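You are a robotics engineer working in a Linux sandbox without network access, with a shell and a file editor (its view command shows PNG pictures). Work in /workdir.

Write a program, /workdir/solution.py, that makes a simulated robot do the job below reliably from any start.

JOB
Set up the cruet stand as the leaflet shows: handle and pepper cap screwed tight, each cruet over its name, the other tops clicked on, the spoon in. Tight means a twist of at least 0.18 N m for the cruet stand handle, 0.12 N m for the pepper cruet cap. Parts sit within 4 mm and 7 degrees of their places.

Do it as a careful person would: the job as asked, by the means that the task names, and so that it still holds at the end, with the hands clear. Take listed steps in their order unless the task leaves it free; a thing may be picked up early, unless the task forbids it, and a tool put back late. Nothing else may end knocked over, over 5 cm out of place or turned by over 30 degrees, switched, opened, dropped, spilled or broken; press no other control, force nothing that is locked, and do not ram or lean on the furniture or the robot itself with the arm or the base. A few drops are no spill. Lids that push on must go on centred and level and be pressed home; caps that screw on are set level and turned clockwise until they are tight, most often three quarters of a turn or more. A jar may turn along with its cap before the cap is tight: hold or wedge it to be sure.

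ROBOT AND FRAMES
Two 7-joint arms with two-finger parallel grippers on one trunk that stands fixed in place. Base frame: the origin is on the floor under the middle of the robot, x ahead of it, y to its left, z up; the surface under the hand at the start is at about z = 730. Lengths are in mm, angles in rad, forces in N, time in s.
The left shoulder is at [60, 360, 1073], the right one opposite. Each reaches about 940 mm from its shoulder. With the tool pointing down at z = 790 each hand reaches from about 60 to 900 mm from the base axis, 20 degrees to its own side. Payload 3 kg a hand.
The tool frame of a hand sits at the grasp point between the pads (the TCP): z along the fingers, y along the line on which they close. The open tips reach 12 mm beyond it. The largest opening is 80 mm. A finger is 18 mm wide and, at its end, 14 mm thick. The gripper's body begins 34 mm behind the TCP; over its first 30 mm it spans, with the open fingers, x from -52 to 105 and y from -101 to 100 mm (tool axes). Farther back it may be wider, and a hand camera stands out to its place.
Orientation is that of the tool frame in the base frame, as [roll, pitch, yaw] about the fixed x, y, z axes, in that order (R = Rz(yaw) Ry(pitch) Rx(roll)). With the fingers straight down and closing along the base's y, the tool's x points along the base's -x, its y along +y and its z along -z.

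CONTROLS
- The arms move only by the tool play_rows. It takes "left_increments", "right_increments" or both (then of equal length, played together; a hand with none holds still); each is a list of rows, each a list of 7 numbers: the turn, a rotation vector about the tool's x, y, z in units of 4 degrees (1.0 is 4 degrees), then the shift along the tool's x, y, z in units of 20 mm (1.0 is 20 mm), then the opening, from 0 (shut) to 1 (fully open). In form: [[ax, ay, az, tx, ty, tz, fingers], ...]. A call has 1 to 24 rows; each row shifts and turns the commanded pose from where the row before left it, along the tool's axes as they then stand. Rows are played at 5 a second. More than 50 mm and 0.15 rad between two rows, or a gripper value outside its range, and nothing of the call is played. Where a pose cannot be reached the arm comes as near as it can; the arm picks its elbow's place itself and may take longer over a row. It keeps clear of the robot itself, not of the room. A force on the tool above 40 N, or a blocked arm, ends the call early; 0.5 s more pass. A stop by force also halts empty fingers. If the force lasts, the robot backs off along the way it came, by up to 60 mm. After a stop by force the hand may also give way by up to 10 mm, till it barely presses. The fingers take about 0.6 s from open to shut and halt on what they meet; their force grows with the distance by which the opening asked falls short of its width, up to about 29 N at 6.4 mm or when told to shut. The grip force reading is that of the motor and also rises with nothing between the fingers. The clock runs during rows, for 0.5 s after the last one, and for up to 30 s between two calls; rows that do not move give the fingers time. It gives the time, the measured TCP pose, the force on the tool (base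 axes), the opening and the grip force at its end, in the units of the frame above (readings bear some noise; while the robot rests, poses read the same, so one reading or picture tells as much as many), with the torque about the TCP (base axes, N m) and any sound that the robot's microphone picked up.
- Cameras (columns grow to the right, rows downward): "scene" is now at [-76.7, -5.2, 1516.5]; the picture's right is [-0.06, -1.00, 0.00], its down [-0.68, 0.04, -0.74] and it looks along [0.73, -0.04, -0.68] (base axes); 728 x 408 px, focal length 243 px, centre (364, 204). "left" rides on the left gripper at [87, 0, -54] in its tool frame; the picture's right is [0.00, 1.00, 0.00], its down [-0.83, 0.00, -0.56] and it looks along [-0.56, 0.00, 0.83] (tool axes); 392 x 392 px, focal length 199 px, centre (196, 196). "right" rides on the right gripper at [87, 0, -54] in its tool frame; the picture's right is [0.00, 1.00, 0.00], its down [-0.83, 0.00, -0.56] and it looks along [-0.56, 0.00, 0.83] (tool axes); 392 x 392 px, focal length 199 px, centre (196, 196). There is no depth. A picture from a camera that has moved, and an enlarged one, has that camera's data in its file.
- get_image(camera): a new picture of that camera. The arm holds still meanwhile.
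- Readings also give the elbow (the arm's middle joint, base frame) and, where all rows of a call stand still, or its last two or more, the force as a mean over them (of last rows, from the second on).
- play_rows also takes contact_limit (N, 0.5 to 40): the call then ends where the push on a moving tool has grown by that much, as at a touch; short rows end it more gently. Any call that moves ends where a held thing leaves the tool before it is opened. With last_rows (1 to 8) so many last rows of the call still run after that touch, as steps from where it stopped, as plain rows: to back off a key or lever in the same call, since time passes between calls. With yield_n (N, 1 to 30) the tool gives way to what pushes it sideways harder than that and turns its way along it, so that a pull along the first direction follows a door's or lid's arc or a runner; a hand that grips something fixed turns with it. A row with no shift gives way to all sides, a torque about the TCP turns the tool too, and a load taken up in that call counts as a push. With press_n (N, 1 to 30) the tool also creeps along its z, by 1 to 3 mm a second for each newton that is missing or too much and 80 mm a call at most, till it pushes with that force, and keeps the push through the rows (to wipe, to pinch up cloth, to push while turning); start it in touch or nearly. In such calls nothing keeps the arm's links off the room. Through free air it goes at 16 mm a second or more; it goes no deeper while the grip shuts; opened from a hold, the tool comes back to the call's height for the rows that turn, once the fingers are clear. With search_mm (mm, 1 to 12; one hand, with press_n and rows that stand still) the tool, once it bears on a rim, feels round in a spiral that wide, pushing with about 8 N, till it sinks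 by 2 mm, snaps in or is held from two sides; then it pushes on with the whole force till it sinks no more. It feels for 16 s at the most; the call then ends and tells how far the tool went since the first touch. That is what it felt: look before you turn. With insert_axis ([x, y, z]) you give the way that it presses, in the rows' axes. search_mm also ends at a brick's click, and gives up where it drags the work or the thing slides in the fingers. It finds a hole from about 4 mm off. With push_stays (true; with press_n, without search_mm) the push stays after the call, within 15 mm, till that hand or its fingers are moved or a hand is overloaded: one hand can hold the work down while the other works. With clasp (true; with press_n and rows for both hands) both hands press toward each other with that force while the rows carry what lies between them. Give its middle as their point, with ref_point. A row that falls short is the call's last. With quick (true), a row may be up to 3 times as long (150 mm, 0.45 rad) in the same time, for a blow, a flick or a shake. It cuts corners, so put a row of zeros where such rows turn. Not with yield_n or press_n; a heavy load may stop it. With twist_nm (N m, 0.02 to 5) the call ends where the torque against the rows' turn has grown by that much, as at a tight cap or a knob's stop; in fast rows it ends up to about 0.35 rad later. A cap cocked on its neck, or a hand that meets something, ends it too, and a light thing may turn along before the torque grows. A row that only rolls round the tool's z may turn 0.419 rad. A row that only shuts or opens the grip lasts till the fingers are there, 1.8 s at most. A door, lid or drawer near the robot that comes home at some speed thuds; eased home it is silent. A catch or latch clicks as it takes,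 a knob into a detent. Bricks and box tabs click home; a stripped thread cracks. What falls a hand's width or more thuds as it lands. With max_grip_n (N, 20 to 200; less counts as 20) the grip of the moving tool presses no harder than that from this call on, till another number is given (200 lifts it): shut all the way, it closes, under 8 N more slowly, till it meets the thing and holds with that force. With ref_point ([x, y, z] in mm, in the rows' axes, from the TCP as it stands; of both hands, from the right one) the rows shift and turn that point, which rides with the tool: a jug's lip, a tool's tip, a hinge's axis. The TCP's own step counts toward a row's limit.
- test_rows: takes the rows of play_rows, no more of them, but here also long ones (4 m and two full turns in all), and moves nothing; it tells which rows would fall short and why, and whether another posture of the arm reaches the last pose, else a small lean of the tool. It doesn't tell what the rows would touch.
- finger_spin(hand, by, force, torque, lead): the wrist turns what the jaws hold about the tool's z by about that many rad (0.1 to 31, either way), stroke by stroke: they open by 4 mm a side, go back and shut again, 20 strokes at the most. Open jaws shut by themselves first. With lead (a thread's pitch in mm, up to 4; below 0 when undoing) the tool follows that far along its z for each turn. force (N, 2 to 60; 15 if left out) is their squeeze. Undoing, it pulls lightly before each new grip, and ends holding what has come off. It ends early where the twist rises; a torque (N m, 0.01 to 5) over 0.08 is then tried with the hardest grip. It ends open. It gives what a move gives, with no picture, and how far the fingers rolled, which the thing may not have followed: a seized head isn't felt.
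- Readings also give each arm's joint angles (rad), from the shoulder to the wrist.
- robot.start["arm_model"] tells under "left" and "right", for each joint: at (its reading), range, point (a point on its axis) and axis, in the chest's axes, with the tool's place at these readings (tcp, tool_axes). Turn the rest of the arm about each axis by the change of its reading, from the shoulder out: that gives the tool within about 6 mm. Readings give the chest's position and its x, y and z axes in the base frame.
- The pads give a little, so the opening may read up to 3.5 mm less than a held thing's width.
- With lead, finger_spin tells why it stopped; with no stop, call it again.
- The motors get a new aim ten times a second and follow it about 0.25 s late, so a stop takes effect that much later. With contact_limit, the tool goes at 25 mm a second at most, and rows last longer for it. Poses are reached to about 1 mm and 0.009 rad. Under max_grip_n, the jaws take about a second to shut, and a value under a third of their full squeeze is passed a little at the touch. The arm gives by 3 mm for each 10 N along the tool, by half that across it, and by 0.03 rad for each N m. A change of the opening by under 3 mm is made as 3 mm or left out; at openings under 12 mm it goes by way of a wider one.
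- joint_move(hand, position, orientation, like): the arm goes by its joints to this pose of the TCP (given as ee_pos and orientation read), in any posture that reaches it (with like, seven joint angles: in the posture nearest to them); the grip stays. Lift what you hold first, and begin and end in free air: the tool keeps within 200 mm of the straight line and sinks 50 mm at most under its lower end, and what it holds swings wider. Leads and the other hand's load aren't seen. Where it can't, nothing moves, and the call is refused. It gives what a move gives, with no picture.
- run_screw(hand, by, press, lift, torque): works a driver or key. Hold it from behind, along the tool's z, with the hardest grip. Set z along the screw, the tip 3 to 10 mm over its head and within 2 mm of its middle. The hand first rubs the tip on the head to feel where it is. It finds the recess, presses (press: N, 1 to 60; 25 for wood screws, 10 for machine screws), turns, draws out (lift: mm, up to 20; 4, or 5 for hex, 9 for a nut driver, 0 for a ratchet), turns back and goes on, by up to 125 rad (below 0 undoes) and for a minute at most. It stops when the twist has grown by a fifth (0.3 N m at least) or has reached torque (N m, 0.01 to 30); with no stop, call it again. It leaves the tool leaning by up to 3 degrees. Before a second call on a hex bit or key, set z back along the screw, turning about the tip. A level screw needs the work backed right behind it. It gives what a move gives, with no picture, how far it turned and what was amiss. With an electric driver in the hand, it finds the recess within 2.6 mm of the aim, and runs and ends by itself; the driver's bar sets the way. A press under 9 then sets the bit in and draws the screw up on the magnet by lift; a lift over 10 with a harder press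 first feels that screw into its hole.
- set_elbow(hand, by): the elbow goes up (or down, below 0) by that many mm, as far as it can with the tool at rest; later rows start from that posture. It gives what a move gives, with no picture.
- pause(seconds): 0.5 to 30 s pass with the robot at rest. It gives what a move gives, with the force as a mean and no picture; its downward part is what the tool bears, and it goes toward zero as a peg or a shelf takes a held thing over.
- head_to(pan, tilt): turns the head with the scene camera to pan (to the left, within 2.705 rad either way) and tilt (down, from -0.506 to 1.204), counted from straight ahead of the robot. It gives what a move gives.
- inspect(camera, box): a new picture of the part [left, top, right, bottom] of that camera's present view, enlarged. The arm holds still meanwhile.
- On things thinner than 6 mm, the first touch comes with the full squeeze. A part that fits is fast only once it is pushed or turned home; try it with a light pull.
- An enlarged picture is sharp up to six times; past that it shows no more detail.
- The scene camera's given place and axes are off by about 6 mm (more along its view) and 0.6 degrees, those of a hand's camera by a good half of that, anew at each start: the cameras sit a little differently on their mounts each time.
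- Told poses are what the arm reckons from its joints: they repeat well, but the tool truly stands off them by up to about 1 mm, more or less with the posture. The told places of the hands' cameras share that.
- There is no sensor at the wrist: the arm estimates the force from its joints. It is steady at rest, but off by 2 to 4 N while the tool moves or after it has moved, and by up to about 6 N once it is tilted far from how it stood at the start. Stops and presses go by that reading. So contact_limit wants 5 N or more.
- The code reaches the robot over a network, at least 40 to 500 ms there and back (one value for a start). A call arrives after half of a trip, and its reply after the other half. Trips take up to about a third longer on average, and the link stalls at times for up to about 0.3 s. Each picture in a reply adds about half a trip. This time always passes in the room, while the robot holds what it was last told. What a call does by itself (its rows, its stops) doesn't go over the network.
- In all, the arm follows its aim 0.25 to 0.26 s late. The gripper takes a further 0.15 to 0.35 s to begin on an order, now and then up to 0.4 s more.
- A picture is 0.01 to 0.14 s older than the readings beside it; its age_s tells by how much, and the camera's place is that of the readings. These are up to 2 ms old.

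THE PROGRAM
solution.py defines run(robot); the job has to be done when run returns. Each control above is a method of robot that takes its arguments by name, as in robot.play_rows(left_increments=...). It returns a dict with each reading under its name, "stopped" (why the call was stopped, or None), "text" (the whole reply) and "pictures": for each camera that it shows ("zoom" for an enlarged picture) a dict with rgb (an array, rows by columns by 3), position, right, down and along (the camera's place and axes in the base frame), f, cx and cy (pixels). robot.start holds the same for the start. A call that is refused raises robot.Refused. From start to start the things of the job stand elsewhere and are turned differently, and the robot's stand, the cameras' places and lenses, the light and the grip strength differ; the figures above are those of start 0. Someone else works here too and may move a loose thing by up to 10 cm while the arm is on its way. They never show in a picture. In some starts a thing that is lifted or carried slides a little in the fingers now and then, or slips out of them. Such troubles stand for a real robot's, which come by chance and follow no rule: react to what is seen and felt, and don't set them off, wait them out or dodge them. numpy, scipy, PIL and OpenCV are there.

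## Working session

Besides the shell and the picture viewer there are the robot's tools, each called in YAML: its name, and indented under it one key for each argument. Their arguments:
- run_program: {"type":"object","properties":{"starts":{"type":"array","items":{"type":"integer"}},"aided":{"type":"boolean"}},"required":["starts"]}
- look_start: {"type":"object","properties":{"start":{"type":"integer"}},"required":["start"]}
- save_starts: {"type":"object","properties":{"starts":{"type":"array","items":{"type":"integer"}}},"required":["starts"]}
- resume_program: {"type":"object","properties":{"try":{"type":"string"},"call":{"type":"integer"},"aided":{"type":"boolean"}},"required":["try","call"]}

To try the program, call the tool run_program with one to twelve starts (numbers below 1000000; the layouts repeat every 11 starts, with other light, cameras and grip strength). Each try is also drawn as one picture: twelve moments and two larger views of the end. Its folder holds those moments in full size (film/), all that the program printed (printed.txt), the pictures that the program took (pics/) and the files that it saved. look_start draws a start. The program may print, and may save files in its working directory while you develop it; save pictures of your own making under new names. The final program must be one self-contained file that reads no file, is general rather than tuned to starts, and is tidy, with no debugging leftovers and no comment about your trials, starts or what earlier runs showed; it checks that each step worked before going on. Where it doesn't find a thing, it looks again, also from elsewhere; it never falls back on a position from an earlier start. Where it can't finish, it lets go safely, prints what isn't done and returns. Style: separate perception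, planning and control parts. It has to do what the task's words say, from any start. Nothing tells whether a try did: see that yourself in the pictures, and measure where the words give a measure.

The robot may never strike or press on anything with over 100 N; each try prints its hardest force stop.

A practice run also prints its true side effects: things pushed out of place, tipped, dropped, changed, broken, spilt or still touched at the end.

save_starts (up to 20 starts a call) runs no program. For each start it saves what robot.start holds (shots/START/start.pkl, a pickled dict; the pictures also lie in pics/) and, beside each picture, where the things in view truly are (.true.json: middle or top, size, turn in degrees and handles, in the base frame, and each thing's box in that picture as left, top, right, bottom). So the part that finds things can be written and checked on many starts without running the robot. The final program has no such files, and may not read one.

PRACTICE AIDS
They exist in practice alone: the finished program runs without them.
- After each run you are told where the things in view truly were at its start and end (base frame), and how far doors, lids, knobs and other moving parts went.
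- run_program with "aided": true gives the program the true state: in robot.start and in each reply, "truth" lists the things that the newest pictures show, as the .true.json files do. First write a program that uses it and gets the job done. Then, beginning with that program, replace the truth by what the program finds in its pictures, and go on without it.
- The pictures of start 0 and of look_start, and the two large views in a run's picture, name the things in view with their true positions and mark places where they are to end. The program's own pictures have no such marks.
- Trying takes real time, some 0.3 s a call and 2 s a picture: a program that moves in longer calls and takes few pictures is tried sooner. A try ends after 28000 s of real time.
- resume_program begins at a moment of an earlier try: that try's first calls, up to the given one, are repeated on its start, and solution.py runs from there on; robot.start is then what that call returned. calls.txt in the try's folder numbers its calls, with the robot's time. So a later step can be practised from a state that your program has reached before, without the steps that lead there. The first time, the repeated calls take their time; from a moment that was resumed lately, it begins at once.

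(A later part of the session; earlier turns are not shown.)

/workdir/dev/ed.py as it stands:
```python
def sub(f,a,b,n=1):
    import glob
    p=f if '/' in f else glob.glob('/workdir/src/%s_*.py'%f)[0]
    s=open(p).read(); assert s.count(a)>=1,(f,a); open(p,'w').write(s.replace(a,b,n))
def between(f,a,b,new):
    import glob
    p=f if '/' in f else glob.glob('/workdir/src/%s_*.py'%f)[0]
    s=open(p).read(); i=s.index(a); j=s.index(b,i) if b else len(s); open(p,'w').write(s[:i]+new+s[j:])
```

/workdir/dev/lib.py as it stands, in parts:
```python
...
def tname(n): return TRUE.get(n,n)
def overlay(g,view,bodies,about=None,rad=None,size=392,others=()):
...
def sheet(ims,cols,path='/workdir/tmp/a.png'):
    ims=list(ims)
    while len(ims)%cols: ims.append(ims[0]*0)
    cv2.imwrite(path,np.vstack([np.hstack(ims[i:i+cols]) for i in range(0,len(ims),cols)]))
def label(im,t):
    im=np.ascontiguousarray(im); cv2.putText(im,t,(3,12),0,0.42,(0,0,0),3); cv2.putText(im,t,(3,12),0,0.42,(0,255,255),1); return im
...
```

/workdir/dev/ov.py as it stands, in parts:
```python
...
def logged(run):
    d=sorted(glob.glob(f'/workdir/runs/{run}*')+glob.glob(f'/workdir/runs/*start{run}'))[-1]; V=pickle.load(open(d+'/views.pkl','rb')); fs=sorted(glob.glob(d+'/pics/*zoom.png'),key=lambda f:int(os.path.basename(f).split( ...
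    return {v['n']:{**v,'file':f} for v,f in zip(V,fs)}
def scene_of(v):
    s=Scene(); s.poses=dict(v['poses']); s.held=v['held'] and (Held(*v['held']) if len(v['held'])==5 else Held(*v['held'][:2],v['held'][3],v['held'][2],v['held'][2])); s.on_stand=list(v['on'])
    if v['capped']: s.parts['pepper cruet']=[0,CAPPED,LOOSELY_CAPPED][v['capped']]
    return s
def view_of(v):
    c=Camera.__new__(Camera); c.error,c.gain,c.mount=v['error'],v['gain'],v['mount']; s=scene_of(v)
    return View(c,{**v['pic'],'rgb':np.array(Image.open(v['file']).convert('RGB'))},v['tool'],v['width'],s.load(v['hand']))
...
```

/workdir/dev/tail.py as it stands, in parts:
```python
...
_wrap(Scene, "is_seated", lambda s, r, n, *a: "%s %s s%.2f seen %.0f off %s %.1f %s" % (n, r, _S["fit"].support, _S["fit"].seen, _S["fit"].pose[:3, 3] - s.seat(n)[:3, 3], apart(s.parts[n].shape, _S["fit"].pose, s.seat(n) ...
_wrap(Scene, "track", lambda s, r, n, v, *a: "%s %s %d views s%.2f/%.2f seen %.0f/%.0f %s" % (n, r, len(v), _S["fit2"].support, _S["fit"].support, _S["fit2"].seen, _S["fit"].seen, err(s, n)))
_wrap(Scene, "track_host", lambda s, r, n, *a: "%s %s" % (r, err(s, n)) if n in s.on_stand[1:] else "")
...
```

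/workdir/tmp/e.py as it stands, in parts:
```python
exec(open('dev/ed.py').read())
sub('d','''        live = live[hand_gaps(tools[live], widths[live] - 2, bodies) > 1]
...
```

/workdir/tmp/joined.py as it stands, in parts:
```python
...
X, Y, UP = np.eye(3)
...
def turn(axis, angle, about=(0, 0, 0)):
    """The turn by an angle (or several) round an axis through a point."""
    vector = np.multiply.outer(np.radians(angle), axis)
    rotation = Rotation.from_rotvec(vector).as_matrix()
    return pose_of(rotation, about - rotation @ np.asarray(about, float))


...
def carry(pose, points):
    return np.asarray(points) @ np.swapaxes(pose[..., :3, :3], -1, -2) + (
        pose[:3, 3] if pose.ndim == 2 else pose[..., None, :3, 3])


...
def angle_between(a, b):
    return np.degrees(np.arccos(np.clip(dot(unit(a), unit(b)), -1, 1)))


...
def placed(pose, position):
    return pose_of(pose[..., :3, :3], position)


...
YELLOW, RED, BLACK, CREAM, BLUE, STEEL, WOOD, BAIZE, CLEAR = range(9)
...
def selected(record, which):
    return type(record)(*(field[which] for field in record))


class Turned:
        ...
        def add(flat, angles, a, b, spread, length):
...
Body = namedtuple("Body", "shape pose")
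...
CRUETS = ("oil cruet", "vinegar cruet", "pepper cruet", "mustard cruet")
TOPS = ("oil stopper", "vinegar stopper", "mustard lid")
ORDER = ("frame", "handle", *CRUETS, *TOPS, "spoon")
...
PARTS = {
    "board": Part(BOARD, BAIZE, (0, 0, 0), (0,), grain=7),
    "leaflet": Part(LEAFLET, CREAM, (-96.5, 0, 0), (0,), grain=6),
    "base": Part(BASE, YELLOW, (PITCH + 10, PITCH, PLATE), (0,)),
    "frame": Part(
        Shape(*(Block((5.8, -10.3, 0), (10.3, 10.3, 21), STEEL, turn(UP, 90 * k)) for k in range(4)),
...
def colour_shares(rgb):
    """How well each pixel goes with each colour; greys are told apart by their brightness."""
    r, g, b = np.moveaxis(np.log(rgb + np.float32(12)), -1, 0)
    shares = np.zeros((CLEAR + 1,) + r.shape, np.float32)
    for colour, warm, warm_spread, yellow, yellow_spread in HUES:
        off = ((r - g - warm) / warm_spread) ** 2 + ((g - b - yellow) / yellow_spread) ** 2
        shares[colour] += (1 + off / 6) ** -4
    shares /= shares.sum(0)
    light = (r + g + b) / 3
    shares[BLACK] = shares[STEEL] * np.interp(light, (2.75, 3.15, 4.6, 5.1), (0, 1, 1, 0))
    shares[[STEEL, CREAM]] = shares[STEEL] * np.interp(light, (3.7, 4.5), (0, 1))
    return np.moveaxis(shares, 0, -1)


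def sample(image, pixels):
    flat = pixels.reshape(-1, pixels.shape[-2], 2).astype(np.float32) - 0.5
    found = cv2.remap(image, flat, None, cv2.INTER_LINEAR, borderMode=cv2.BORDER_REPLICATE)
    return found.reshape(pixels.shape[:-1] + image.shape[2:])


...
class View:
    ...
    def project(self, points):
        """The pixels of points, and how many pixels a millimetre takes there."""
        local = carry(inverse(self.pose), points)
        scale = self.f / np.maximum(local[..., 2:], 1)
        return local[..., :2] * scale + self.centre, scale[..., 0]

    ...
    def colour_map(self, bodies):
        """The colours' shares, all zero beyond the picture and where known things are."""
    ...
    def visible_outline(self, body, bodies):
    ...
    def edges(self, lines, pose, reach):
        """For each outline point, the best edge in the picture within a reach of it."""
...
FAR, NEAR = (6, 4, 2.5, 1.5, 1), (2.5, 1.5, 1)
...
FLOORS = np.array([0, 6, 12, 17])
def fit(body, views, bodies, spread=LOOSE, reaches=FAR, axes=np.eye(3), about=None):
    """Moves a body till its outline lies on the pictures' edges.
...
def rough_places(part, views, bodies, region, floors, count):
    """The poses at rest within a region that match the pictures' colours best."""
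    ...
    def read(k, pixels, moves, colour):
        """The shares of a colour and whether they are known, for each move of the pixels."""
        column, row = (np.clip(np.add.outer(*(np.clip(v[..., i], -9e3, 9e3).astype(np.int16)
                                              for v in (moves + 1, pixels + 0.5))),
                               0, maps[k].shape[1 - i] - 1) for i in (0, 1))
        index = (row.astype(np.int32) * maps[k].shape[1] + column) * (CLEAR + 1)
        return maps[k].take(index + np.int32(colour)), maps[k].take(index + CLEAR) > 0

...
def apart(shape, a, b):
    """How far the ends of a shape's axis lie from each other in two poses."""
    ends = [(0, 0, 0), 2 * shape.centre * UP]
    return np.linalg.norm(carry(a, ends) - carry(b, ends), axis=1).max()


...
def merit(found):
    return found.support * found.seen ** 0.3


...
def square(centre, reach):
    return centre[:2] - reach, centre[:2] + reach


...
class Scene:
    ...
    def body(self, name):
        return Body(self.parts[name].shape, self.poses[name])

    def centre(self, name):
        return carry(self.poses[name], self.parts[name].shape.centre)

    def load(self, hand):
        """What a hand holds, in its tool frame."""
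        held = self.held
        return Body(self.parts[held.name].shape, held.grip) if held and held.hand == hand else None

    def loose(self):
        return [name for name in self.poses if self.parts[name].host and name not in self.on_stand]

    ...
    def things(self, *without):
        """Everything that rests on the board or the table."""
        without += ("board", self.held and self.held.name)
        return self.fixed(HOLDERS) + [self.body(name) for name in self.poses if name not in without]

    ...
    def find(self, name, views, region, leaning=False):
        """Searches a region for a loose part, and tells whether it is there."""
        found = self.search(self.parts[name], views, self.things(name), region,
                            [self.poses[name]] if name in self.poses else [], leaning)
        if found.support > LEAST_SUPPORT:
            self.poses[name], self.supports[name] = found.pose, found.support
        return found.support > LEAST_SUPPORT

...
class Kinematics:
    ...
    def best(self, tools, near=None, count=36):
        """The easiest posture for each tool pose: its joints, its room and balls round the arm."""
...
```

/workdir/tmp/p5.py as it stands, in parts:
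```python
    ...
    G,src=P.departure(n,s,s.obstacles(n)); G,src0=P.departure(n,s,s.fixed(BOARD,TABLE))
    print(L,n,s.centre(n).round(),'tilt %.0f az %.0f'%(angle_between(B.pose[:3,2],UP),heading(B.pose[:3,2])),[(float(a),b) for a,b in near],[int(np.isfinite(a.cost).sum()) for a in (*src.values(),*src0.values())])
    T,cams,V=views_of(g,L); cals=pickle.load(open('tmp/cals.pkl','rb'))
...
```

View /workdir/tmp/a.png

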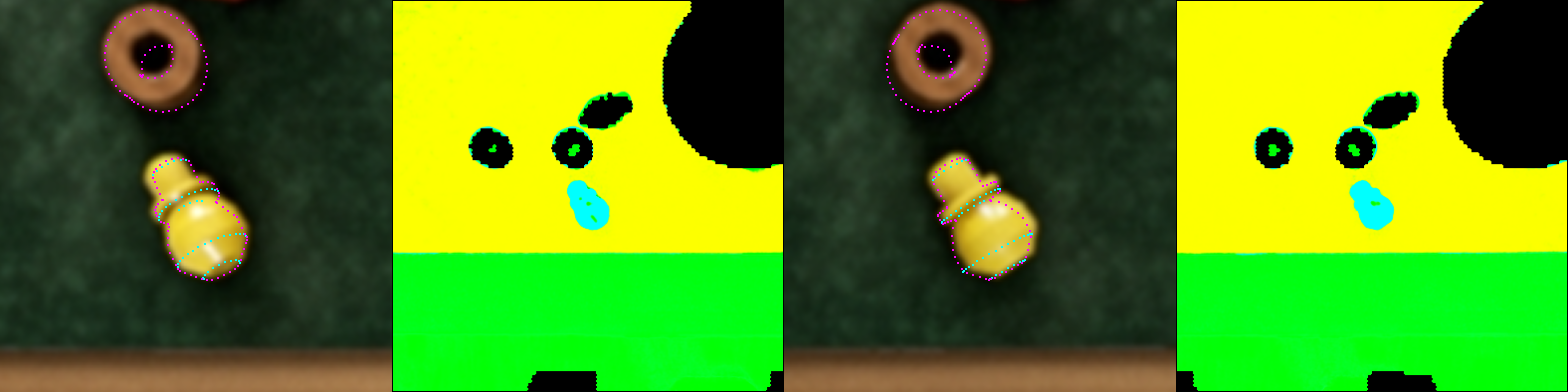

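```bash
cd /workdir; export OMP_NUM_THREADS=1 OPENBLAS_NUM_THREADS=1; cat > tmp/t22.py <<'E'
import sys; sys.argv=['x']; exec(open('dev/ov.py').read())
Lg=logged('116')
for n,t in Lg[860]['truth'].items(): print(t)
print(Lg[860]['pic'])
E
python tmp/t22.py; ls runs; ls runs/036_start116 | head -30; cat dev/l.sh; cat dev/build.py
```

```text
{'name': 'cruet stand base', 'centre': [744.0, 39.0, 782.0], 'size': [148.0, 148.0, 80.0], 'yaw': -91.0, 'tilt': 0, 'foot_top_z': [742.0, 822.0]}
{'name': 'cruet ring frame', 'centre': [744.0, 39.0, 797.0], 'size': [104.0, 104.0, 21.0], 'yaw': 179.0, 'tilt': 0, 'foot_top_z': [787.0, 808.0]}
{'name': 'oil cruet', 'centre': [773.0, 67.0, 798.0], 'size': [38.0, 38.0, 84.0], 'yaw': -137.0, 'tilt': 0, 'foot_top_z': [756.0, 840.0]}
{'name': 'vinegar cruet', 'centre': [716.0, 11.0, 798.0], 'size': [38.0, 38.0, 84.0], 'yaw': -17.0, 'tilt': 0, 'foot_top_z': [756.0, 840.0]}
{'name': 'pepper cruet', 'centre': [772.0, 11.0, 791.0], 'size': [38.0, 38.0, 70.0], 'yaw': 66.0, 'tilt': 0, 'foot_top_z': [756.0, 826.0]}
{'name': 'mustard cruet', 'centre': [717.0, 67.0, 788.0], 'size': [38.0, 38.0, 64.0], 'yaw': 0.0, 'tilt': 0, 'foot_top_z': [756.0, 820.0]}
{'name': 'mustard spoon', 'centre': [735.0, -145.0, 751.0], 'size': [17.0, 17.0, 68.0], 'yaw': 64.0, 'tilt': 95, 'foot_top_z': [736.0, 766.0]}
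{'name': 'cruet stand handle', 'centre': [744.0, 39.0, 866.0], 'size': [48.0, 18.0, 115.0], 'yaw': 86.0, 'tilt': 0, 'foot_top_z': [808.0, 923.0]}
{'name': 'oil stopper', 'centre': [637.0, 178.0, 752.0], 'size': [23.0, 23.0, 37.0], 'yaw': 84.0, 'tilt': 82, 'foot_top_z': [737.0, 768.0]}
{'name': 'vinegar stopper', 'centre': [715.0, 162.0, 752.0], 'size': [21.0, 21.0, 43.0], 'yaw': 29.0, 'tilt': 91, 'foot_top_z': [740.0, 765.0]}
{'name': 'pepper cruet cap', 'centre': [772.0, 11.0, 829.0], 'size': [34.0, 34.0, 26.0], 'yaw': -28.0, 'tilt': 0, 'foot_top_z': [816.0, 842.0]}
{'name': 'mustard cruet lid', 'centre': [624.0, -150.0, 750.0], 'size': [38.0, 38.0, 16.0], 'yaw': -78.0, 'tilt': 0, 'foot_top_z': [742.0, 758.0]}
{'name': 'green baize board', 'centre': [745.0, 40.0, 758.0], 'size': [740.0, 300.0, 56.0], 'yaw': -90.0, 'tilt': 0, 'foot_top_z': [730.0, 786.0]}
{'position': array([ 600.9,   98.8, 1070.6]), 'right': array([-0., -1., -0.]), 'down': array([-1.  ,  0.  ,  0.04]), 'along': array([-0.04,  0.  , -1.  ]), 'f': 372.6, 'cx': 287.2, 'cy': 262.3, 'age_s': 0.03}
002_start1
003_start0
004_start0
004_start1
004_start10
004_start2
004_start3
004_start4
004_start5
004_start6
004_start7
004_start8
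004_start9
005_start0
006_start0
007_start0
008_start0
009_start0
010_start0
011_start0
012_start0
013_start0
014_start0
015_start0
016_start0
017_start0
018_start0
019_start0
020_start0
021_start0
022_start22
023_start23
023_start24
023_start25
023_start26
023_start27
023_start28
023_start29
023_start30
023_start31
023_start32
024_start0
025_start0
026_start0
027_start0
028_start0
029_start0
030_start0
031_start0
032_start0
033_start0
034_start3
035_start111
035_start112
035_start113
035_start114
036_start115
036_start116
036_start117
036_start118
036_start119
036_start120
calls.txt
film
film.png
log.txt
pics
printed.txt
solution.py
state0.pkl
state16.pkl
state171.pkl
state214.pkl
state293.pkl
state403.pkl
state458.pkl
state559.pkl
state637.pkl
state693.pkl
state741.pkl
state800.pkl
state853.pkl
state890.pkl
state924.pkl
state955.pkl
views.pkl
#!/bin/bash
# l.sh rundir-pattern from-pattern lines [width]
f=$(ls -d /workdir/runs/*$1* | tail -1)/log.txt
sed -n "/${2:-.}/,\$p" $f | grep -vE '^    look' | grep -vE '^    [0-9]+ play_ [lr] [0-9]+  \[.*\]  *$' | sed 's/ q \[[^]]*\]//; s/ Mz [-0-9.]*//; s/{.contact_limit.: \([0-9]*\)}/c\1/; s/row [0-9]* (\(left\|right\) hand): //' | grep -vE "${5:- joint }" | head -${3:-40} | cut -c1-${4:-170}
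import sys,glob,base64,zlib
src=''.join(open(f).read() for f in sorted(glob.glob('/workdir/src/[a-y]_*.py')))
if sys.argv[1:2]!=['final']:
    tail=open('/workdir/dev/tail.py').read()
    if sys.argv[1:]:
        f=glob.glob(f'/workdir/runs/*{sys.argv[1]}*/state{sys.argv[2]}.pkl')[0]
        tail=tail.replace('RESUME = None','RESUME = %r'%base64.b64encode(zlib.compress(open(f,'rb').read())).decode())
    src+=tail
compile(src,'solution.py','exec'); open('/workdir/solution.py','w').write(src)
```

```bash
cd /workdir; export OMP_NUM_THREADS=1 OPENBLAS_NUM_THREADS=1; cat > dev/bench.py <<'E'
# study pairs of logged runs, with the true poses of the loose parts that they show
import sys,re; sys.argv=['x']+sys.argv[1:]; exec(open('dev/ov.py').read())
def pairs_of(run):
    d=sorted(glob.glob(f'/workdir/runs/{run}*'))[-1]; out=[]; cur=None
    for l in open(d+'/log.txt'):
        if l.startswith('study '): cur=[l[6:].split(' [')[0]]
        elif l.startswith('survey'): cur=None
        elif cur and l.startswith('    look'):
            cur.append(int(l.split()[1]))
            if len(cur)==3: out.append(tuple(cur)); cur=None
    return out
def true_of(s,n,V,t):
    part=s.parts[n]; B=s.things(n); best=None
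    if n=='pepper cruet' and part is not PARTS[n]: return None
    for az in range(0,360,20) if t['tilt']%180>3 or not part.shape.is_round else [0]:
        R=turn(UP,az)@turn(X,t['tilt']); p=placed(R,t['centre']-carry(R,part.shape.centre))
        f=fit(Body(part.shape,p),V,B,(1.5,1.5,1,1e-4,1e-4,25),(4,2.5,1.5,1))
        if np.linalg.norm(carry(f.pose,part.shape.centre)-t['centre'])<3.5 and (best is None or merit(f)>merit(best)): best=f
    return best
def cases(run):
    f=f'/workdir/tmp/bench_{run}.pkl'; Lg=logged(run)
    if not os.path.exists(f):
        out=[]; had=set()
        for name,a,b in pairs_of(run):
            s=scene_of(Lg[a]); V=[view_of(Lg[k]) for k in (a,b)]
            if name not in s.poses: continue
            for n in s.loose():
                t=Lg[a]['truth'].get(tname(n))
                if not t or np.linalg.norm(t['centre']-s.centre(name))>90: continue
                key=(n,tuple(t['centre']),n==name and a)
                if key in had: continue
                had.add(key); best=true_of(s,n,V,t)
                if best: out.append((n,a,b,best.pose,best.support,n==name))
        pickle.dump(out,open(f,'wb'))
    return Lg,pickle.load(open(f,'rb'))
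RUNS=['035_start111','035_start112','035_start113','035_start114']+['036_start%d'%k for k in range(115,121)]
E
cat > tmp/t23.py <<'E'
exec(open('dev/bench.py').read())
for r in RUNS[int(sys.argv[1])::2]:
    Lg,C=cases(r); print(r,len(C),' '.join('%s:%.2f'%(n.split()[0][:3]+n.split()[-1][:2],sp) for n,a,b,p,sp,m in C),flush=True)
E
(time python tmp/t23.py 0 > tmp/o1.txt) 2>&1 | grep real & python tmp/t23.py 1 > tmp/o2.txt; wait; cat tmp/o1.txt tmp/o2.txt
```

```text
real	1m16.933s
035_start111 11 pepcr:0.44 frafr:0.73 hanha:0.75 sposp:0.70 musli:0.54 pepca:0.49 pepcr:0.47 pepca:0.48 oilcr:0.52 oilcr:0.51 oilcr:0.51
035_start113 16 frafr:0.76 hanha:0.70 hanha:0.78 muscr:0.82 pepcr:0.43 pepcr:0.44 pepcr:0.46 pepcr:0.47 pepca:0.60 pepcr:0.48 sposp:0.77 pepca:0.60 pepcr:0.48 oilcr:0.60 oilcr:0.58 oilcr:0.59
036_start115 20 oilst:0.46 frafr:0.74 frafr:0.75 hanha:0.75 pepcr:0.38 pepcr:0.38 pepca:0.50 pepcr:0.48 pepca:0.48 pepcr:0.48 oilcr:0.51 vincr:0.48 muscr:0.81 musli:0.64 oilst:0.71 oilst:0.66 vinst:0.80 musli:0.50 sposp:0.49 sposp:0.80
036_start117 19 muscr:0.76 frafr:0.74 musli:0.52 hanha:0.64 sposp:0.57 oilcr:0.56 pepcr:0.44 pepcr:0.44 pepcr:0.47 pepca:0.45 oilcr:0.54 vincr:0.52 muscr:0.80 oilst:0.46 vinst:0.70 vinst:0.72 musli:0.51 sposp:0.58 sposp:0.56
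036_start119 23 frafr:0.69 hanha:0.72 hanha:0.71 hanha:0.71 hanha:0.70 pepcr:0.35 pepcr:0.36 pepcr:0.38 pepcr:0.39 sposp:0.75 pepca:0.46 pepcr:0.43 pepca:0.43 pepcr:0.44 oilcr:0.55 muscr:0.72 vincr:0.56 muscr:0.79 oilst:0.65 vinst:0.78 musli:0.54 sposp:0.73 sposp:0.74
035_start112 13 musli:0.62 frafr:0.74 hanha:0.69 pepca:0.51 hanha:0.70 hanha:0.72 pepcr:0.43 pepcr:0.44 pepcr:0.46 sposp:0.69 pepca:0.52 oilcr:0.53 oilcr:0.57
035_start114 20 frafr:0.72 frafr:0.72 hanha:0.67 hanha:0.72 pepcr:0.39 pepcr:0.38 pepcr:0.46 pepca:0.41 oilcr:0.48 oilcr:0.48 oilcr:0.56 oilst:0.43 vincr:0.46 vinst:0.80 muscr:0.82 oilst:0.44 vinst:0.77 musli:0.53 musli:0.56 musli:0.49
036_start116 23 frafr:0.76 hanha:0.70 sposp:0.55 hanha:0.75 pepcr:0.30 pepcr:0.30 pepcr:0.30 pepcr:0.31 musli:0.55 sposp:0.69 pepca:0.53 pepcr:0.51 pepca:0.54 pepcr:0.56 oilcr:0.53 muscr:0.74 vincr:0.46 muscr:0.78 oilst:0.39 vinst:0.71 oilst:0.39 oilst:0.39 oilst:0.39
036_start118 39 hanha:0.72 sposp:0.74 pepcr:0.41 pepcr:0.47 vinst:0.70 frafr:0.69 hanha:0.71 pepcr:0.43 pepca:0.42 oilst:0.50 oilcr:0.49 muscr:0.75 vincr:0.53 muscr:0.76 oilst:0.54 vinst:0.76 musli:0.51 sposp:0.75 musli:0.47 musli:0.51 musli:0.50 musli:0.50 musli:0.47 musli:0.50 musli:0.50 musli:0.47 musli:0.50 musli:0.46 musli:0.50 musli:0.50 musli:0.50 musli:0.50 musli:0.49 musli:0.50 musli:0.50 musli:0.49 musli:0.47 sposp:0.73 sposp:0.74
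036_start120 17 pepcr:0.41 frafr:0.75 musli:0.67 hanha:0.73 hanha:0.71 pepcr:0.47 pepca:0.52 oilcr:0.57 oilcr:0.53 vincr:0.49 muscr:0.84 oilst:0.68 vinst:0.80 vinst:0.79 musli:0.71 musli:0.80 sposp:0.63
```

```bash
cd /workdir; export OMP_NUM_THREADS=1 OPENBLAS_NUM_THREADS=1; cat > tmp/t24.py <<'E'
exec(open('dev/bench.py').read())
for r in RUNS[4:]:
    Lg,C=cases(r); had=set()
    for n,a,b,p,sp,m in C:
        if n not in ('oil stopper','vinegar stopper','mustard lid','mustard cruet','spoon') or n in had: continue
        had.add(n); out=[]
        for gam in (1,2.2):
            s=scene_of(Lg[a]); V=[view_of(Lg[k]) for k in (a,b)]; res=[]
            for v in V:
                if gam!=1:
                    raw=np.array(Image.open(Lg[a if v is V[0] else b]['file']).convert('RGB'),np.float32)
                    v.rgb=cv2.GaussianBlur((raw/255)**gam,None,0.7)*255
                f=fit(Body(s.parts[n].shape,p),[v],s.things(n),(2,2,1e-3,1e-4,1e-4,3),NEAR)
                L=v.visible_outline(Body(s.parts[n].shape,f.pose),s.things(n)); L=selected(L,L.inside!=CLEAR); e=v.edges(L,f.pose,1.5); ok=e.weight>0.3
                res.append('%.2f/%.2f'%(np.median(e.offset[ok]) if ok.any() else 9,np.mean(e.weight)))
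            out.append(' '.join(res))
        print(r,Lg[a]['hand'],n,'%.2f'%sp,'tilt %.0f'%angle_between(p[:3,2],UP),' | '.join(out),'px %.2f'%(1/V[0].project(p[:3,3])[1]))
E
python tmp/t24.py
```

```text
036_start115 left oil stopper 0.46 tilt 82 0.35/0.46 0.28/0.43 | 0.00/0.83 -0.03/0.81 px 0.85
036_start115 left mustard cruet 0.81 tilt 0 0.12/0.87 0.08/0.85 | -0.18/0.45 -0.25/0.47 px 0.93
036_start115 right mustard lid 0.64 tilt 0 -0.43/0.79 -1.21/0.60 | -0.68/0.63 -1.41/0.50 px 0.87
036_start115 left vinegar stopper 0.80 tilt 91 0.22/0.83 0.25/0.90 | -0.13/0.52 -0.27/0.48 px 0.84
036_start115 right spoon 0.49 tilt 95 -0.53/0.74 -0.46/0.72 | -0.46/0.49 -0.75/0.53 px 0.83
036_start116 right spoon 0.55 tilt 103 0.02/0.67 0.17/0.64 | -0.39/0.31 -0.30/0.34 px 0.81
036_start116 right mustard lid 0.55 tilt 0 -0.59/0.60 -0.56/0.54 | -1.06/0.76 -1.12/0.73 px 0.95
036_start116 left mustard cruet 0.74 tilt 0 0.10/0.82 0.07/0.74 | -0.20/0.47 -0.26/0.43 px 0.95
036_start116 left oil stopper 0.39 tilt 82 0.34/0.44 0.24/0.40 | 0.01/0.79 -0.05/0.80 px 0.85
036_start116 left vinegar stopper 0.71 tilt 91 0.26/0.67 0.25/0.84 | -0.20/0.48 -0.21/0.48 px 0.83
036_start117 left mustard cruet 0.76 tilt 0 -0.01/0.78 -0.03/0.77 | -0.37/0.50 -0.31/0.47 px 0.93
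036_start117 right mustard lid 0.52 tilt 0 -0.50/0.58 -0.64/0.49 | -1.09/0.66 -1.50/0.47 px 0.86
036_start117 right spoon 0.57 tilt 95 0.02/0.79 -0.04/0.79 | -0.50/0.45 -0.53/0.44 px 0.83
036_start117 left oil stopper 0.46 tilt 82 0.23/0.44 0.27/0.51 | -0.12/0.91 -0.05/0.88 px 0.85
036_start117 left vinegar stopper 0.70 tilt 91 0.07/0.72 0.25/0.76 | -0.29/0.54 -0.20/0.52 px 0.84
036_start118 right spoon 0.74 tilt 95 0.46/0.86 0.32/0.79 | 0.10/0.73 -0.17/0.66 px 0.83
036_start118 left vinegar stopper 0.70 tilt 91 0.16/0.66 0.31/0.78 | -0.31/0.53 -0.13/0.52 px 0.84
036_start118 left oil stopper 0.50 tilt 82 0.37/0.63 0.21/0.51 | 0.00/0.81 -0.09/0.71 px 0.94
036_start118 left mustard cruet 0.75 tilt 0 -0.01/0.79 -0.01/0.77 | -0.25/0.60 -0.31/0.57 px 0.94
036_start118 right mustard lid 0.51 tilt 0 -0.80/0.48 -0.71/0.53 | -1.34/0.43 -1.17/0.46 px 0.86
036_start119 right spoon 0.75 tilt 95 0.34/0.83 0.31/0.85 | -0.14/0.65 -0.21/0.67 px 0.91
036_start119 left mustard cruet 0.72 tilt 0 -0.03/0.77 -0.02/0.71 | -0.22/0.61 -0.22/0.57 px 0.89
036_start119 left oil stopper 0.65 tilt 82 0.21/0.69 0.24/0.74 | -0.04/0.80 0.03/0.78 px 0.85
036_start119 left vinegar stopper 0.78 tilt 91 0.11/0.80 0.19/0.84 | -0.11/0.58 -0.13/0.64 px 0.84
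036_start119 right mustard lid 0.54 tilt 0 -0.82/0.62 -0.78/0.60 | -1.27/0.43 -1.08/0.45 px 0.86
036_start120 right mustard lid 0.67 tilt 33 -0.47/0.80 -0.33/0.77 | -0.55/0.91 -0.60/0.88 px 0.87
036_start120 left mustard cruet 0.84 tilt 0 0.04/0.89 0.01/0.89 | -0.05/0.73 -0.12/0.67 px 0.93
036_start120 left oil stopper 0.68 tilt 82 0.31/0.83 0.23/0.82 | 0.14/0.91 0.03/0.90 px 0.85
036_start120 left vinegar stopper 0.80 tilt 91 0.14/0.84 0.11/0.86 | -0.04/0.76 -0.23/0.76 px 0.84
036_start120 right spoon 0.63 tilt 95 -0.07/0.77 0.30/0.84 | -0.46/0.39 -0.23/0.39 px 0.83
```

```bash
cd /workdir; export OMP_NUM_THREADS=1 OPENBLAS_NUM_THREADS=1; cat > tmp/t25.py <<'E'
exec(open('dev/bench.py').read())
for r in RUNS[3:]:
    Lg,C=cases(r); had=set()
    for n,a,b,p,sp,m in C:
        if n not in ('oil stopper','oil cruet','vinegar stopper','vinegar cruet') or n in had: continue
        had.add(n); s=scene_of(Lg[a]); v=view_of(Lg[a]); part=s.parts[n]
        f=fit(Body(part.shape,p),[v],s.things(n),(2,2,1e-3,1e-4,1e-4,3),NEAR)
        L=v.visible_outline(Body(part.shape,f.pose),s.things(n)); L=selected(L,L.inside==part.colour); out=[]
        for d in (-2.5,-1.6,1.6,2.2,3,4):
            px=v.project(carry(f.pose,L.point+d*L.outward))[0]; c=sample(v.rgb,px[None])[0]*v.camera.gain
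            light=np.log(c+12).mean(-1); out.append('%.1f-%.1f:%.2f'%(*np.percentile(light,(15,85)),colour_shares(c)[:,part.colour].mean()))
        print(r[-3:],'%-16s'%n,'%.2f'%sp,'  '.join(out))
E
python tmp/t25.py | sort -k2,3
```

```text
114 oil cruet        0.48 4.4-4.8:0.89  4.4-4.8:0.86  4.3-4.8:0.49  4.3-4.8:0.42  4.3-4.7:0.39  4.2-4.7:0.35
115 oil cruet        0.51 4.0-4.9:0.77  4.1-4.9:0.74  3.9-4.8:0.41  3.8-4.8:0.33  3.6-4.8:0.36  3.4-4.9:0.43
116 oil cruet        0.53 4.2-5.0:0.96  4.3-5.0:0.93  4.0-4.7:0.66  4.0-4.8:0.60  3.8-4.9:0.52  3.5-5.0:0.46
117 oil cruet        0.56 4.0-4.9:0.95  4.1-4.9:0.95  3.8-4.5:0.59  3.9-4.6:0.49  3.7-4.8:0.44  3.3-4.9:0.44
118 oil cruet        0.49 4.5-5.1:0.81  4.5-5.1:0.82  4.3-5.0:0.51  4.2-5.0:0.43  4.0-5.0:0.40  3.7-5.1:0.39
119 oil cruet        0.55 4.4-5.2:0.85  4.4-5.2:0.87  4.1-4.6:0.55  4.2-4.9:0.46  4.0-5.2:0.44  3.8-5.2:0.39
120 oil cruet        0.57 4.1-4.8:0.87  4.2-4.8:0.86  3.8-4.6:0.52  4.0-4.7:0.46  3.6-4.8:0.45  3.3-4.8:0.40
114 oil stopper      0.43 4.4-5.1:1.00  4.4-5.1:1.00  3.3-4.2:0.91  3.1-4.0:0.74  3.1-3.7:0.38  3.1-3.6:0.18
115 oil stopper      0.46 4.6-5.2:0.99  4.7-5.1:0.99  3.5-3.8:0.99  3.3-3.7:0.74  3.3-3.7:0.20  3.4-3.8:0.13
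116 oil stopper      0.39 4.4-5.1:1.00  4.6-5.1:1.00  3.3-4.3:0.96  3.1-3.9:0.85  3.0-3.7:0.50  3.0-3.7:0.19
117 oil stopper      0.46 4.6-4.9:1.00  4.6-4.9:1.00  3.1-3.7:0.96  3.0-3.9:0.73  3.0-4.0:0.27  3.1-3.7:0.24
118 oil stopper      0.50 4.6-5.2:1.00  4.6-5.2:1.00  3.4-4.4:0.85  3.3-4.1:0.64  3.4-4.0:0.22  3.4-4.0:0.12
119 oil stopper      0.65 4.9-5.3:0.99  5.0-5.3:1.00  3.4-4.3:0.79  3.3-4.2:0.39  3.4-4.4:0.26  3.5-4.2:0.25
120 oil stopper      0.68 4.4-5.1:1.00  4.5-5.1:1.00  3.2-4.2:0.64  3.2-3.8:0.31  3.3-3.8:0.16  3.4-3.9:0.09
114 vinegar cruet    0.46 3.8-4.6:0.57  3.8-4.6:0.51  3.7-4.6:0.24  3.6-4.5:0.25  3.5-4.5:0.25  3.4-4.6:0.27
115 vinegar cruet    0.48 3.9-4.7:0.58  3.9-4.7:0.54  3.8-4.5:0.29  3.8-4.6:0.31  3.7-4.6:0.31  3.6-4.7:0.29
116 vinegar cruet    0.46 3.8-4.6:0.53  3.9-4.6:0.51  3.8-4.6:0.21  3.8-4.6:0.25  3.7-4.5:0.28  3.4-4.4:0.27
117 vinegar cruet    0.52 3.7-4.5:0.60  3.8-4.5:0.56  3.6-4.3:0.19  3.7-4.4:0.29  3.6-4.4:0.31  3.4-4.4:0.28
118 vinegar cruet    0.53 4.2-4.9:0.88  4.2-5.0:0.83  4.4-5.0:0.42  4.4-5.0:0.37  4.3-5.0:0.34  4.1-5.0:0.32
119 vinegar cruet    0.56 4.4-5.1:0.91  4.4-5.1:0.87  4.6-5.1:0.41  4.5-5.1:0.39  4.7-5.1:0.37  4.5-5.2:0.34
120 vinegar cruet    0.49 3.7-4.5:0.62  3.6-4.6:0.54  3.6-4.6:0.22  3.6-4.6:0.31  3.4-4.4:0.33  3.2-4.4:0.30
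114 vinegar stopper  0.80 3.6-4.7:1.00  3.6-4.6:1.00  3.1-3.7:0.24  3.1-3.7:0.14  3.1-3.7:0.09  3.1-3.7:0.08
115 vinegar stopper  0.80 4.1-4.8:1.00  3.9-4.6:1.00  3.3-3.8:0.20  3.2-3.7:0.16  3.2-3.8:0.12  3.4-3.9:0.10
116 vinegar stopper  0.71 3.8-5.3:0.92  3.7-5.4:0.91  2.9-4.1:0.47  2.9-3.8:0.34  2.9-3.8:0.25  3.0-3.9:0.20
117 vinegar stopper  0.70 4.0-4.9:1.00  3.6-4.8:1.00  2.9-3.6:0.39  2.8-3.5:0.33  2.8-3.6:0.27  2.9-3.7:0.18
118 vinegar stopper  0.70 4.2-5.3:0.98  4.1-5.0:0.99  3.0-4.0:0.47  2.8-4.0:0.33  2.8-4.0:0.22  2.8-4.0:0.21
119 vinegar stopper  0.78 4.2-5.1:0.99  3.9-5.0:1.00  3.4-3.9:0.29  3.4-3.9:0.17  3.5-4.0:0.14  3.6-4.1:0.12
120 vinegar stopper  0.80 3.9-4.6:1.00  3.8-4.6:1.00  3.0-3.6:0.32  3.0-3.5:0.22  3.1-3.7:0.20  3.2-3.8:0.18
```

```bash
cd /workdir; export OMP_NUM_THREADS=1 OPENBLAS_NUM_THREADS=1; cat > tmp/t26.py <<'E'
exec(open('dev/bench.py').read())
bad=0; tot=0; t0=time.time()
for r in RUNS[int(sys.argv[1])::2]:
    Lg,C=cases(r); had=set()
    for n,a,b,p,sp,m in C:
        key=(n,tuple((p[:3,3]/6).round()))
        if key in had or not m: continue
        had.add(key); s=scene_of(Lg[a]); V=[view_of(Lg[k]) for k in (a,b)]; part=s.parts[n]; c=s.centre(n); del s.poses[n]
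        ok=s.find(n,V,square(c,140),leaning=True); tot+=1
        e=apart(part.shape,s.poses[n],p) if ok else 99
        if e>3: bad+=1; print(r[-3:],a,n,'err %.1f'%e,'s %.2f true %.2f'%(s.supports.get(n,0),sp),'tilt %.0f/%.0f'%(angle_between(s.poses[n][:3,2],UP) if ok else -1,angle_between(p[:3,2],UP)),flush=True)
print(bad,'of',tot,'%.0fs'%(time.time()-t0))
E
b(){ python tmp/t26.py 0 > tmp/o1.txt & python tmp/t26.py 1 > tmp/o2.txt; wait; cat tmp/o1.txt tmp/o2.txt; }
b
python - <<'E'
exec(open('dev/ed.py').read())
sub('c',"""    shares[BLACK] = shares[STEEL] *""","""    shares[YELLOW] *= np.interp(light, (3.6, 4.3), (0, 1))
    shares[BLACK] = shares[STEEL] *""")
sub('c',"""greys are told apart by their brightness.""","""brightness tells greys apart, and yellow from its glow.""")
E
b
```

```text
111 513 oil cruet err 3.4 s 0.46 true 0.52 tilt 90/92
115 152 oil stopper err 26.7 s 0.32 true 0.46 tilt 0/82
115 848 oil stopper err 38.9 s 0.49 true 0.71 tilt 180/82
115 880 oil stopper err 34.8 s 0.46 true 0.66 tilt 14/82
115 1062 spoon err 5.5 s 0.72 true 0.49 tilt 95/95
117 802 oil stopper err 39.6 s 0.35 true 0.46 tilt 180/82
117 1002 spoon err 3.5 s 0.72 true 0.56 tilt 95/95
119 629 pepper cruet err 60.8 s 0.22 true 0.39 tilt 90/0
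119 680 pepper cap err 20.5 s 0.43 true 0.43 tilt 90/0
119 1048 oil stopper err 34.2 s 0.43 true 0.65 tilt 6/82
119 1172 mustard lid err 3.6 s 0.40 true 0.54 tilt 14/0
11 of 64 214s
114 598 oil cruet err 6.2 s 0.51 true 0.48 tilt 82/83
114 851 oil stopper err 34.7 s 0.35 true 0.44 tilt 5/82
116 413 pepper cruet err 86.9 s 0.23 true 0.30 tilt 90/91
116 860 oil stopper err 39.2 s 0.32 true 0.39 tilt 180/82
118 211 pepper cruet err 167.2 s 0.30 true 0.41 tilt 0/0
118 506 pepper cruet err 57.5 s 0.22 true 0.43 tilt 90/0
118 514 pepper cap err 20.9 s 0.41 true 0.42 tilt 90/0
118 688 vinegar cruet err 3.7 s 0.47 true 0.53 tilt 90/92
118 846 oil stopper err 38.7 s 0.45 true 0.54 tilt 180/82
9 of 69 203s
111 513 oil cruet err 3.4 s 0.46 true 0.52 tilt 90/92
115 1062 spoon err 5.5 s 0.72 true 0.49 tilt 95/95
117 1002 spoon err 3.5 s 0.72 true 0.56 tilt 95/95
119 629 pepper cruet err 60.8 s 0.22 true 0.39 tilt 90/0
119 680 pepper cap err 20.5 s 0.43 true 0.43 tilt 90/0
119 1172 mustard lid err 3.6 s 0.40 true 0.54 tilt 14/0
6 of 64 226s
114 598 oil cruet err 11.2 s 0.48 true 0.48 tilt 90/83
116 413 pepper cruet err 86.9 s 0.23 true 0.30 tilt 90/91
118 211 pepper cruet err 167.2 s 0.30 true 0.41 tilt 0/0
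118 506 pepper cruet err 57.5 s 0.22 true 0.43 tilt 90/0
118 514 pepper cap err 20.9 s 0.41 true 0.42 tilt 90/0
118 688 vinegar cruet err 3.7 s 0.47 true 0.53 tilt 90/92
6 of 69 207s
```

```bash
cd /workdir; export OMP_NUM_THREADS=1 OPENBLAS_NUM_THREADS=1; cat > tmp/t27.py <<'E'
exec(open('dev/bench.py').read())
ims=[]
for r,k in [x.split('/') for x in sys.argv[1:]]:
    r=[x for x in RUNS if x.endswith(r)][0]; Lg,C=cases(r)
    n,a,b,p,sp,m=[c for c in C if c[1]==int(k) and c[5]][0]
    s=scene_of(Lg[a]); V=[view_of(Lg[k]) for k in (a,b)]; part=s.parts[n]; c=s.centre(n); del s.poses[n]
    board=s.poses['board']; B=s.things(n)
    st=rough_places(part._replace(tilts=part.tilts+(30,60,110)),V,B,square(c,140),board[2,3]+FLOORS,12)
    print(r,k,n,[(round(apart(part.shape,q,p)),round(angle_between(q[:3,2],UP))) for q in st])
    s.find(n,V,square(c,140),leaning=True)
    ims+=[label(overlay(g,V[0],[s.body(n)],c,90,300),r[-3:]+' '+n), overlay(g,V[0],[Body(part.shape,p)],c,90,300)]
    v=V[0]; v0=v.rgb; v.rgb=np.repeat(v.colour_map(B)[1:-1,1:-1,part.colour,None],3,-1)/v.camera.gain; ims.append(overlay(g,v,[],c,90,300))
sheet(ims,6)
E
python tmp/t27.py 119/629 116/413 118/211 118/506 119/680 118/514 119/1172 114/598
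```

```text
036_start119 629 pepper cruet [(61, 90), (76, 110), (59, 110), (71, 90), (64, 90), (72, 90), (60, 110), (73, 110), (42, 60), (65, 110), (72, 110), (61, 90)]
036_start116 413 pepper cruet [(57, 90), (55, 110), (64, 90), (85, 90), (62, 60), (88, 90), (86, 60), (9, 90), (95, 60), (84, 110), (58, 90), (58, 110)]
036_start118 211 pepper cruet [(178, 60), (187, 60), (157, 30), (189, 110), (191, 60), (186, 60), (167, 30), (186, 110), (186, 30), (162, 30), (189, 60), (170, 30)]
036_start118 506 pepper cruet [(45, 60), (62, 90), (38, 60), (70, 110), (70, 90), (63, 90), (68, 90), (23, 30), (42, 60), (73, 110), (49, 60), (69, 90)]
036_start119 680 pepper cap [(23, 90), (2, 0), (20, 90), (20, 90), (22, 90), (24, 110), (30, 110), (25, 110), (25, 90), (11, 30), (12, 30), (25, 110)]
036_start118 514 pepper cap [(25, 110), (22, 110), (20, 90), (20, 90), (25, 110), (22, 90), (24, 110), (24, 110), (2, 0), (28, 90), (24, 110), (25, 90)]
036_start119 1172 mustard lid [(8, 30), (13, 60), (20, 60), (14, 60), (15, 60), (12, 30), (23, 110), (10, 30), (12, 90), (31, 110), (30, 110), (18, 60)]
035_start114 598 oil cruet [(9, 90), (118, 90), (19, 90), (117, 90)]
```

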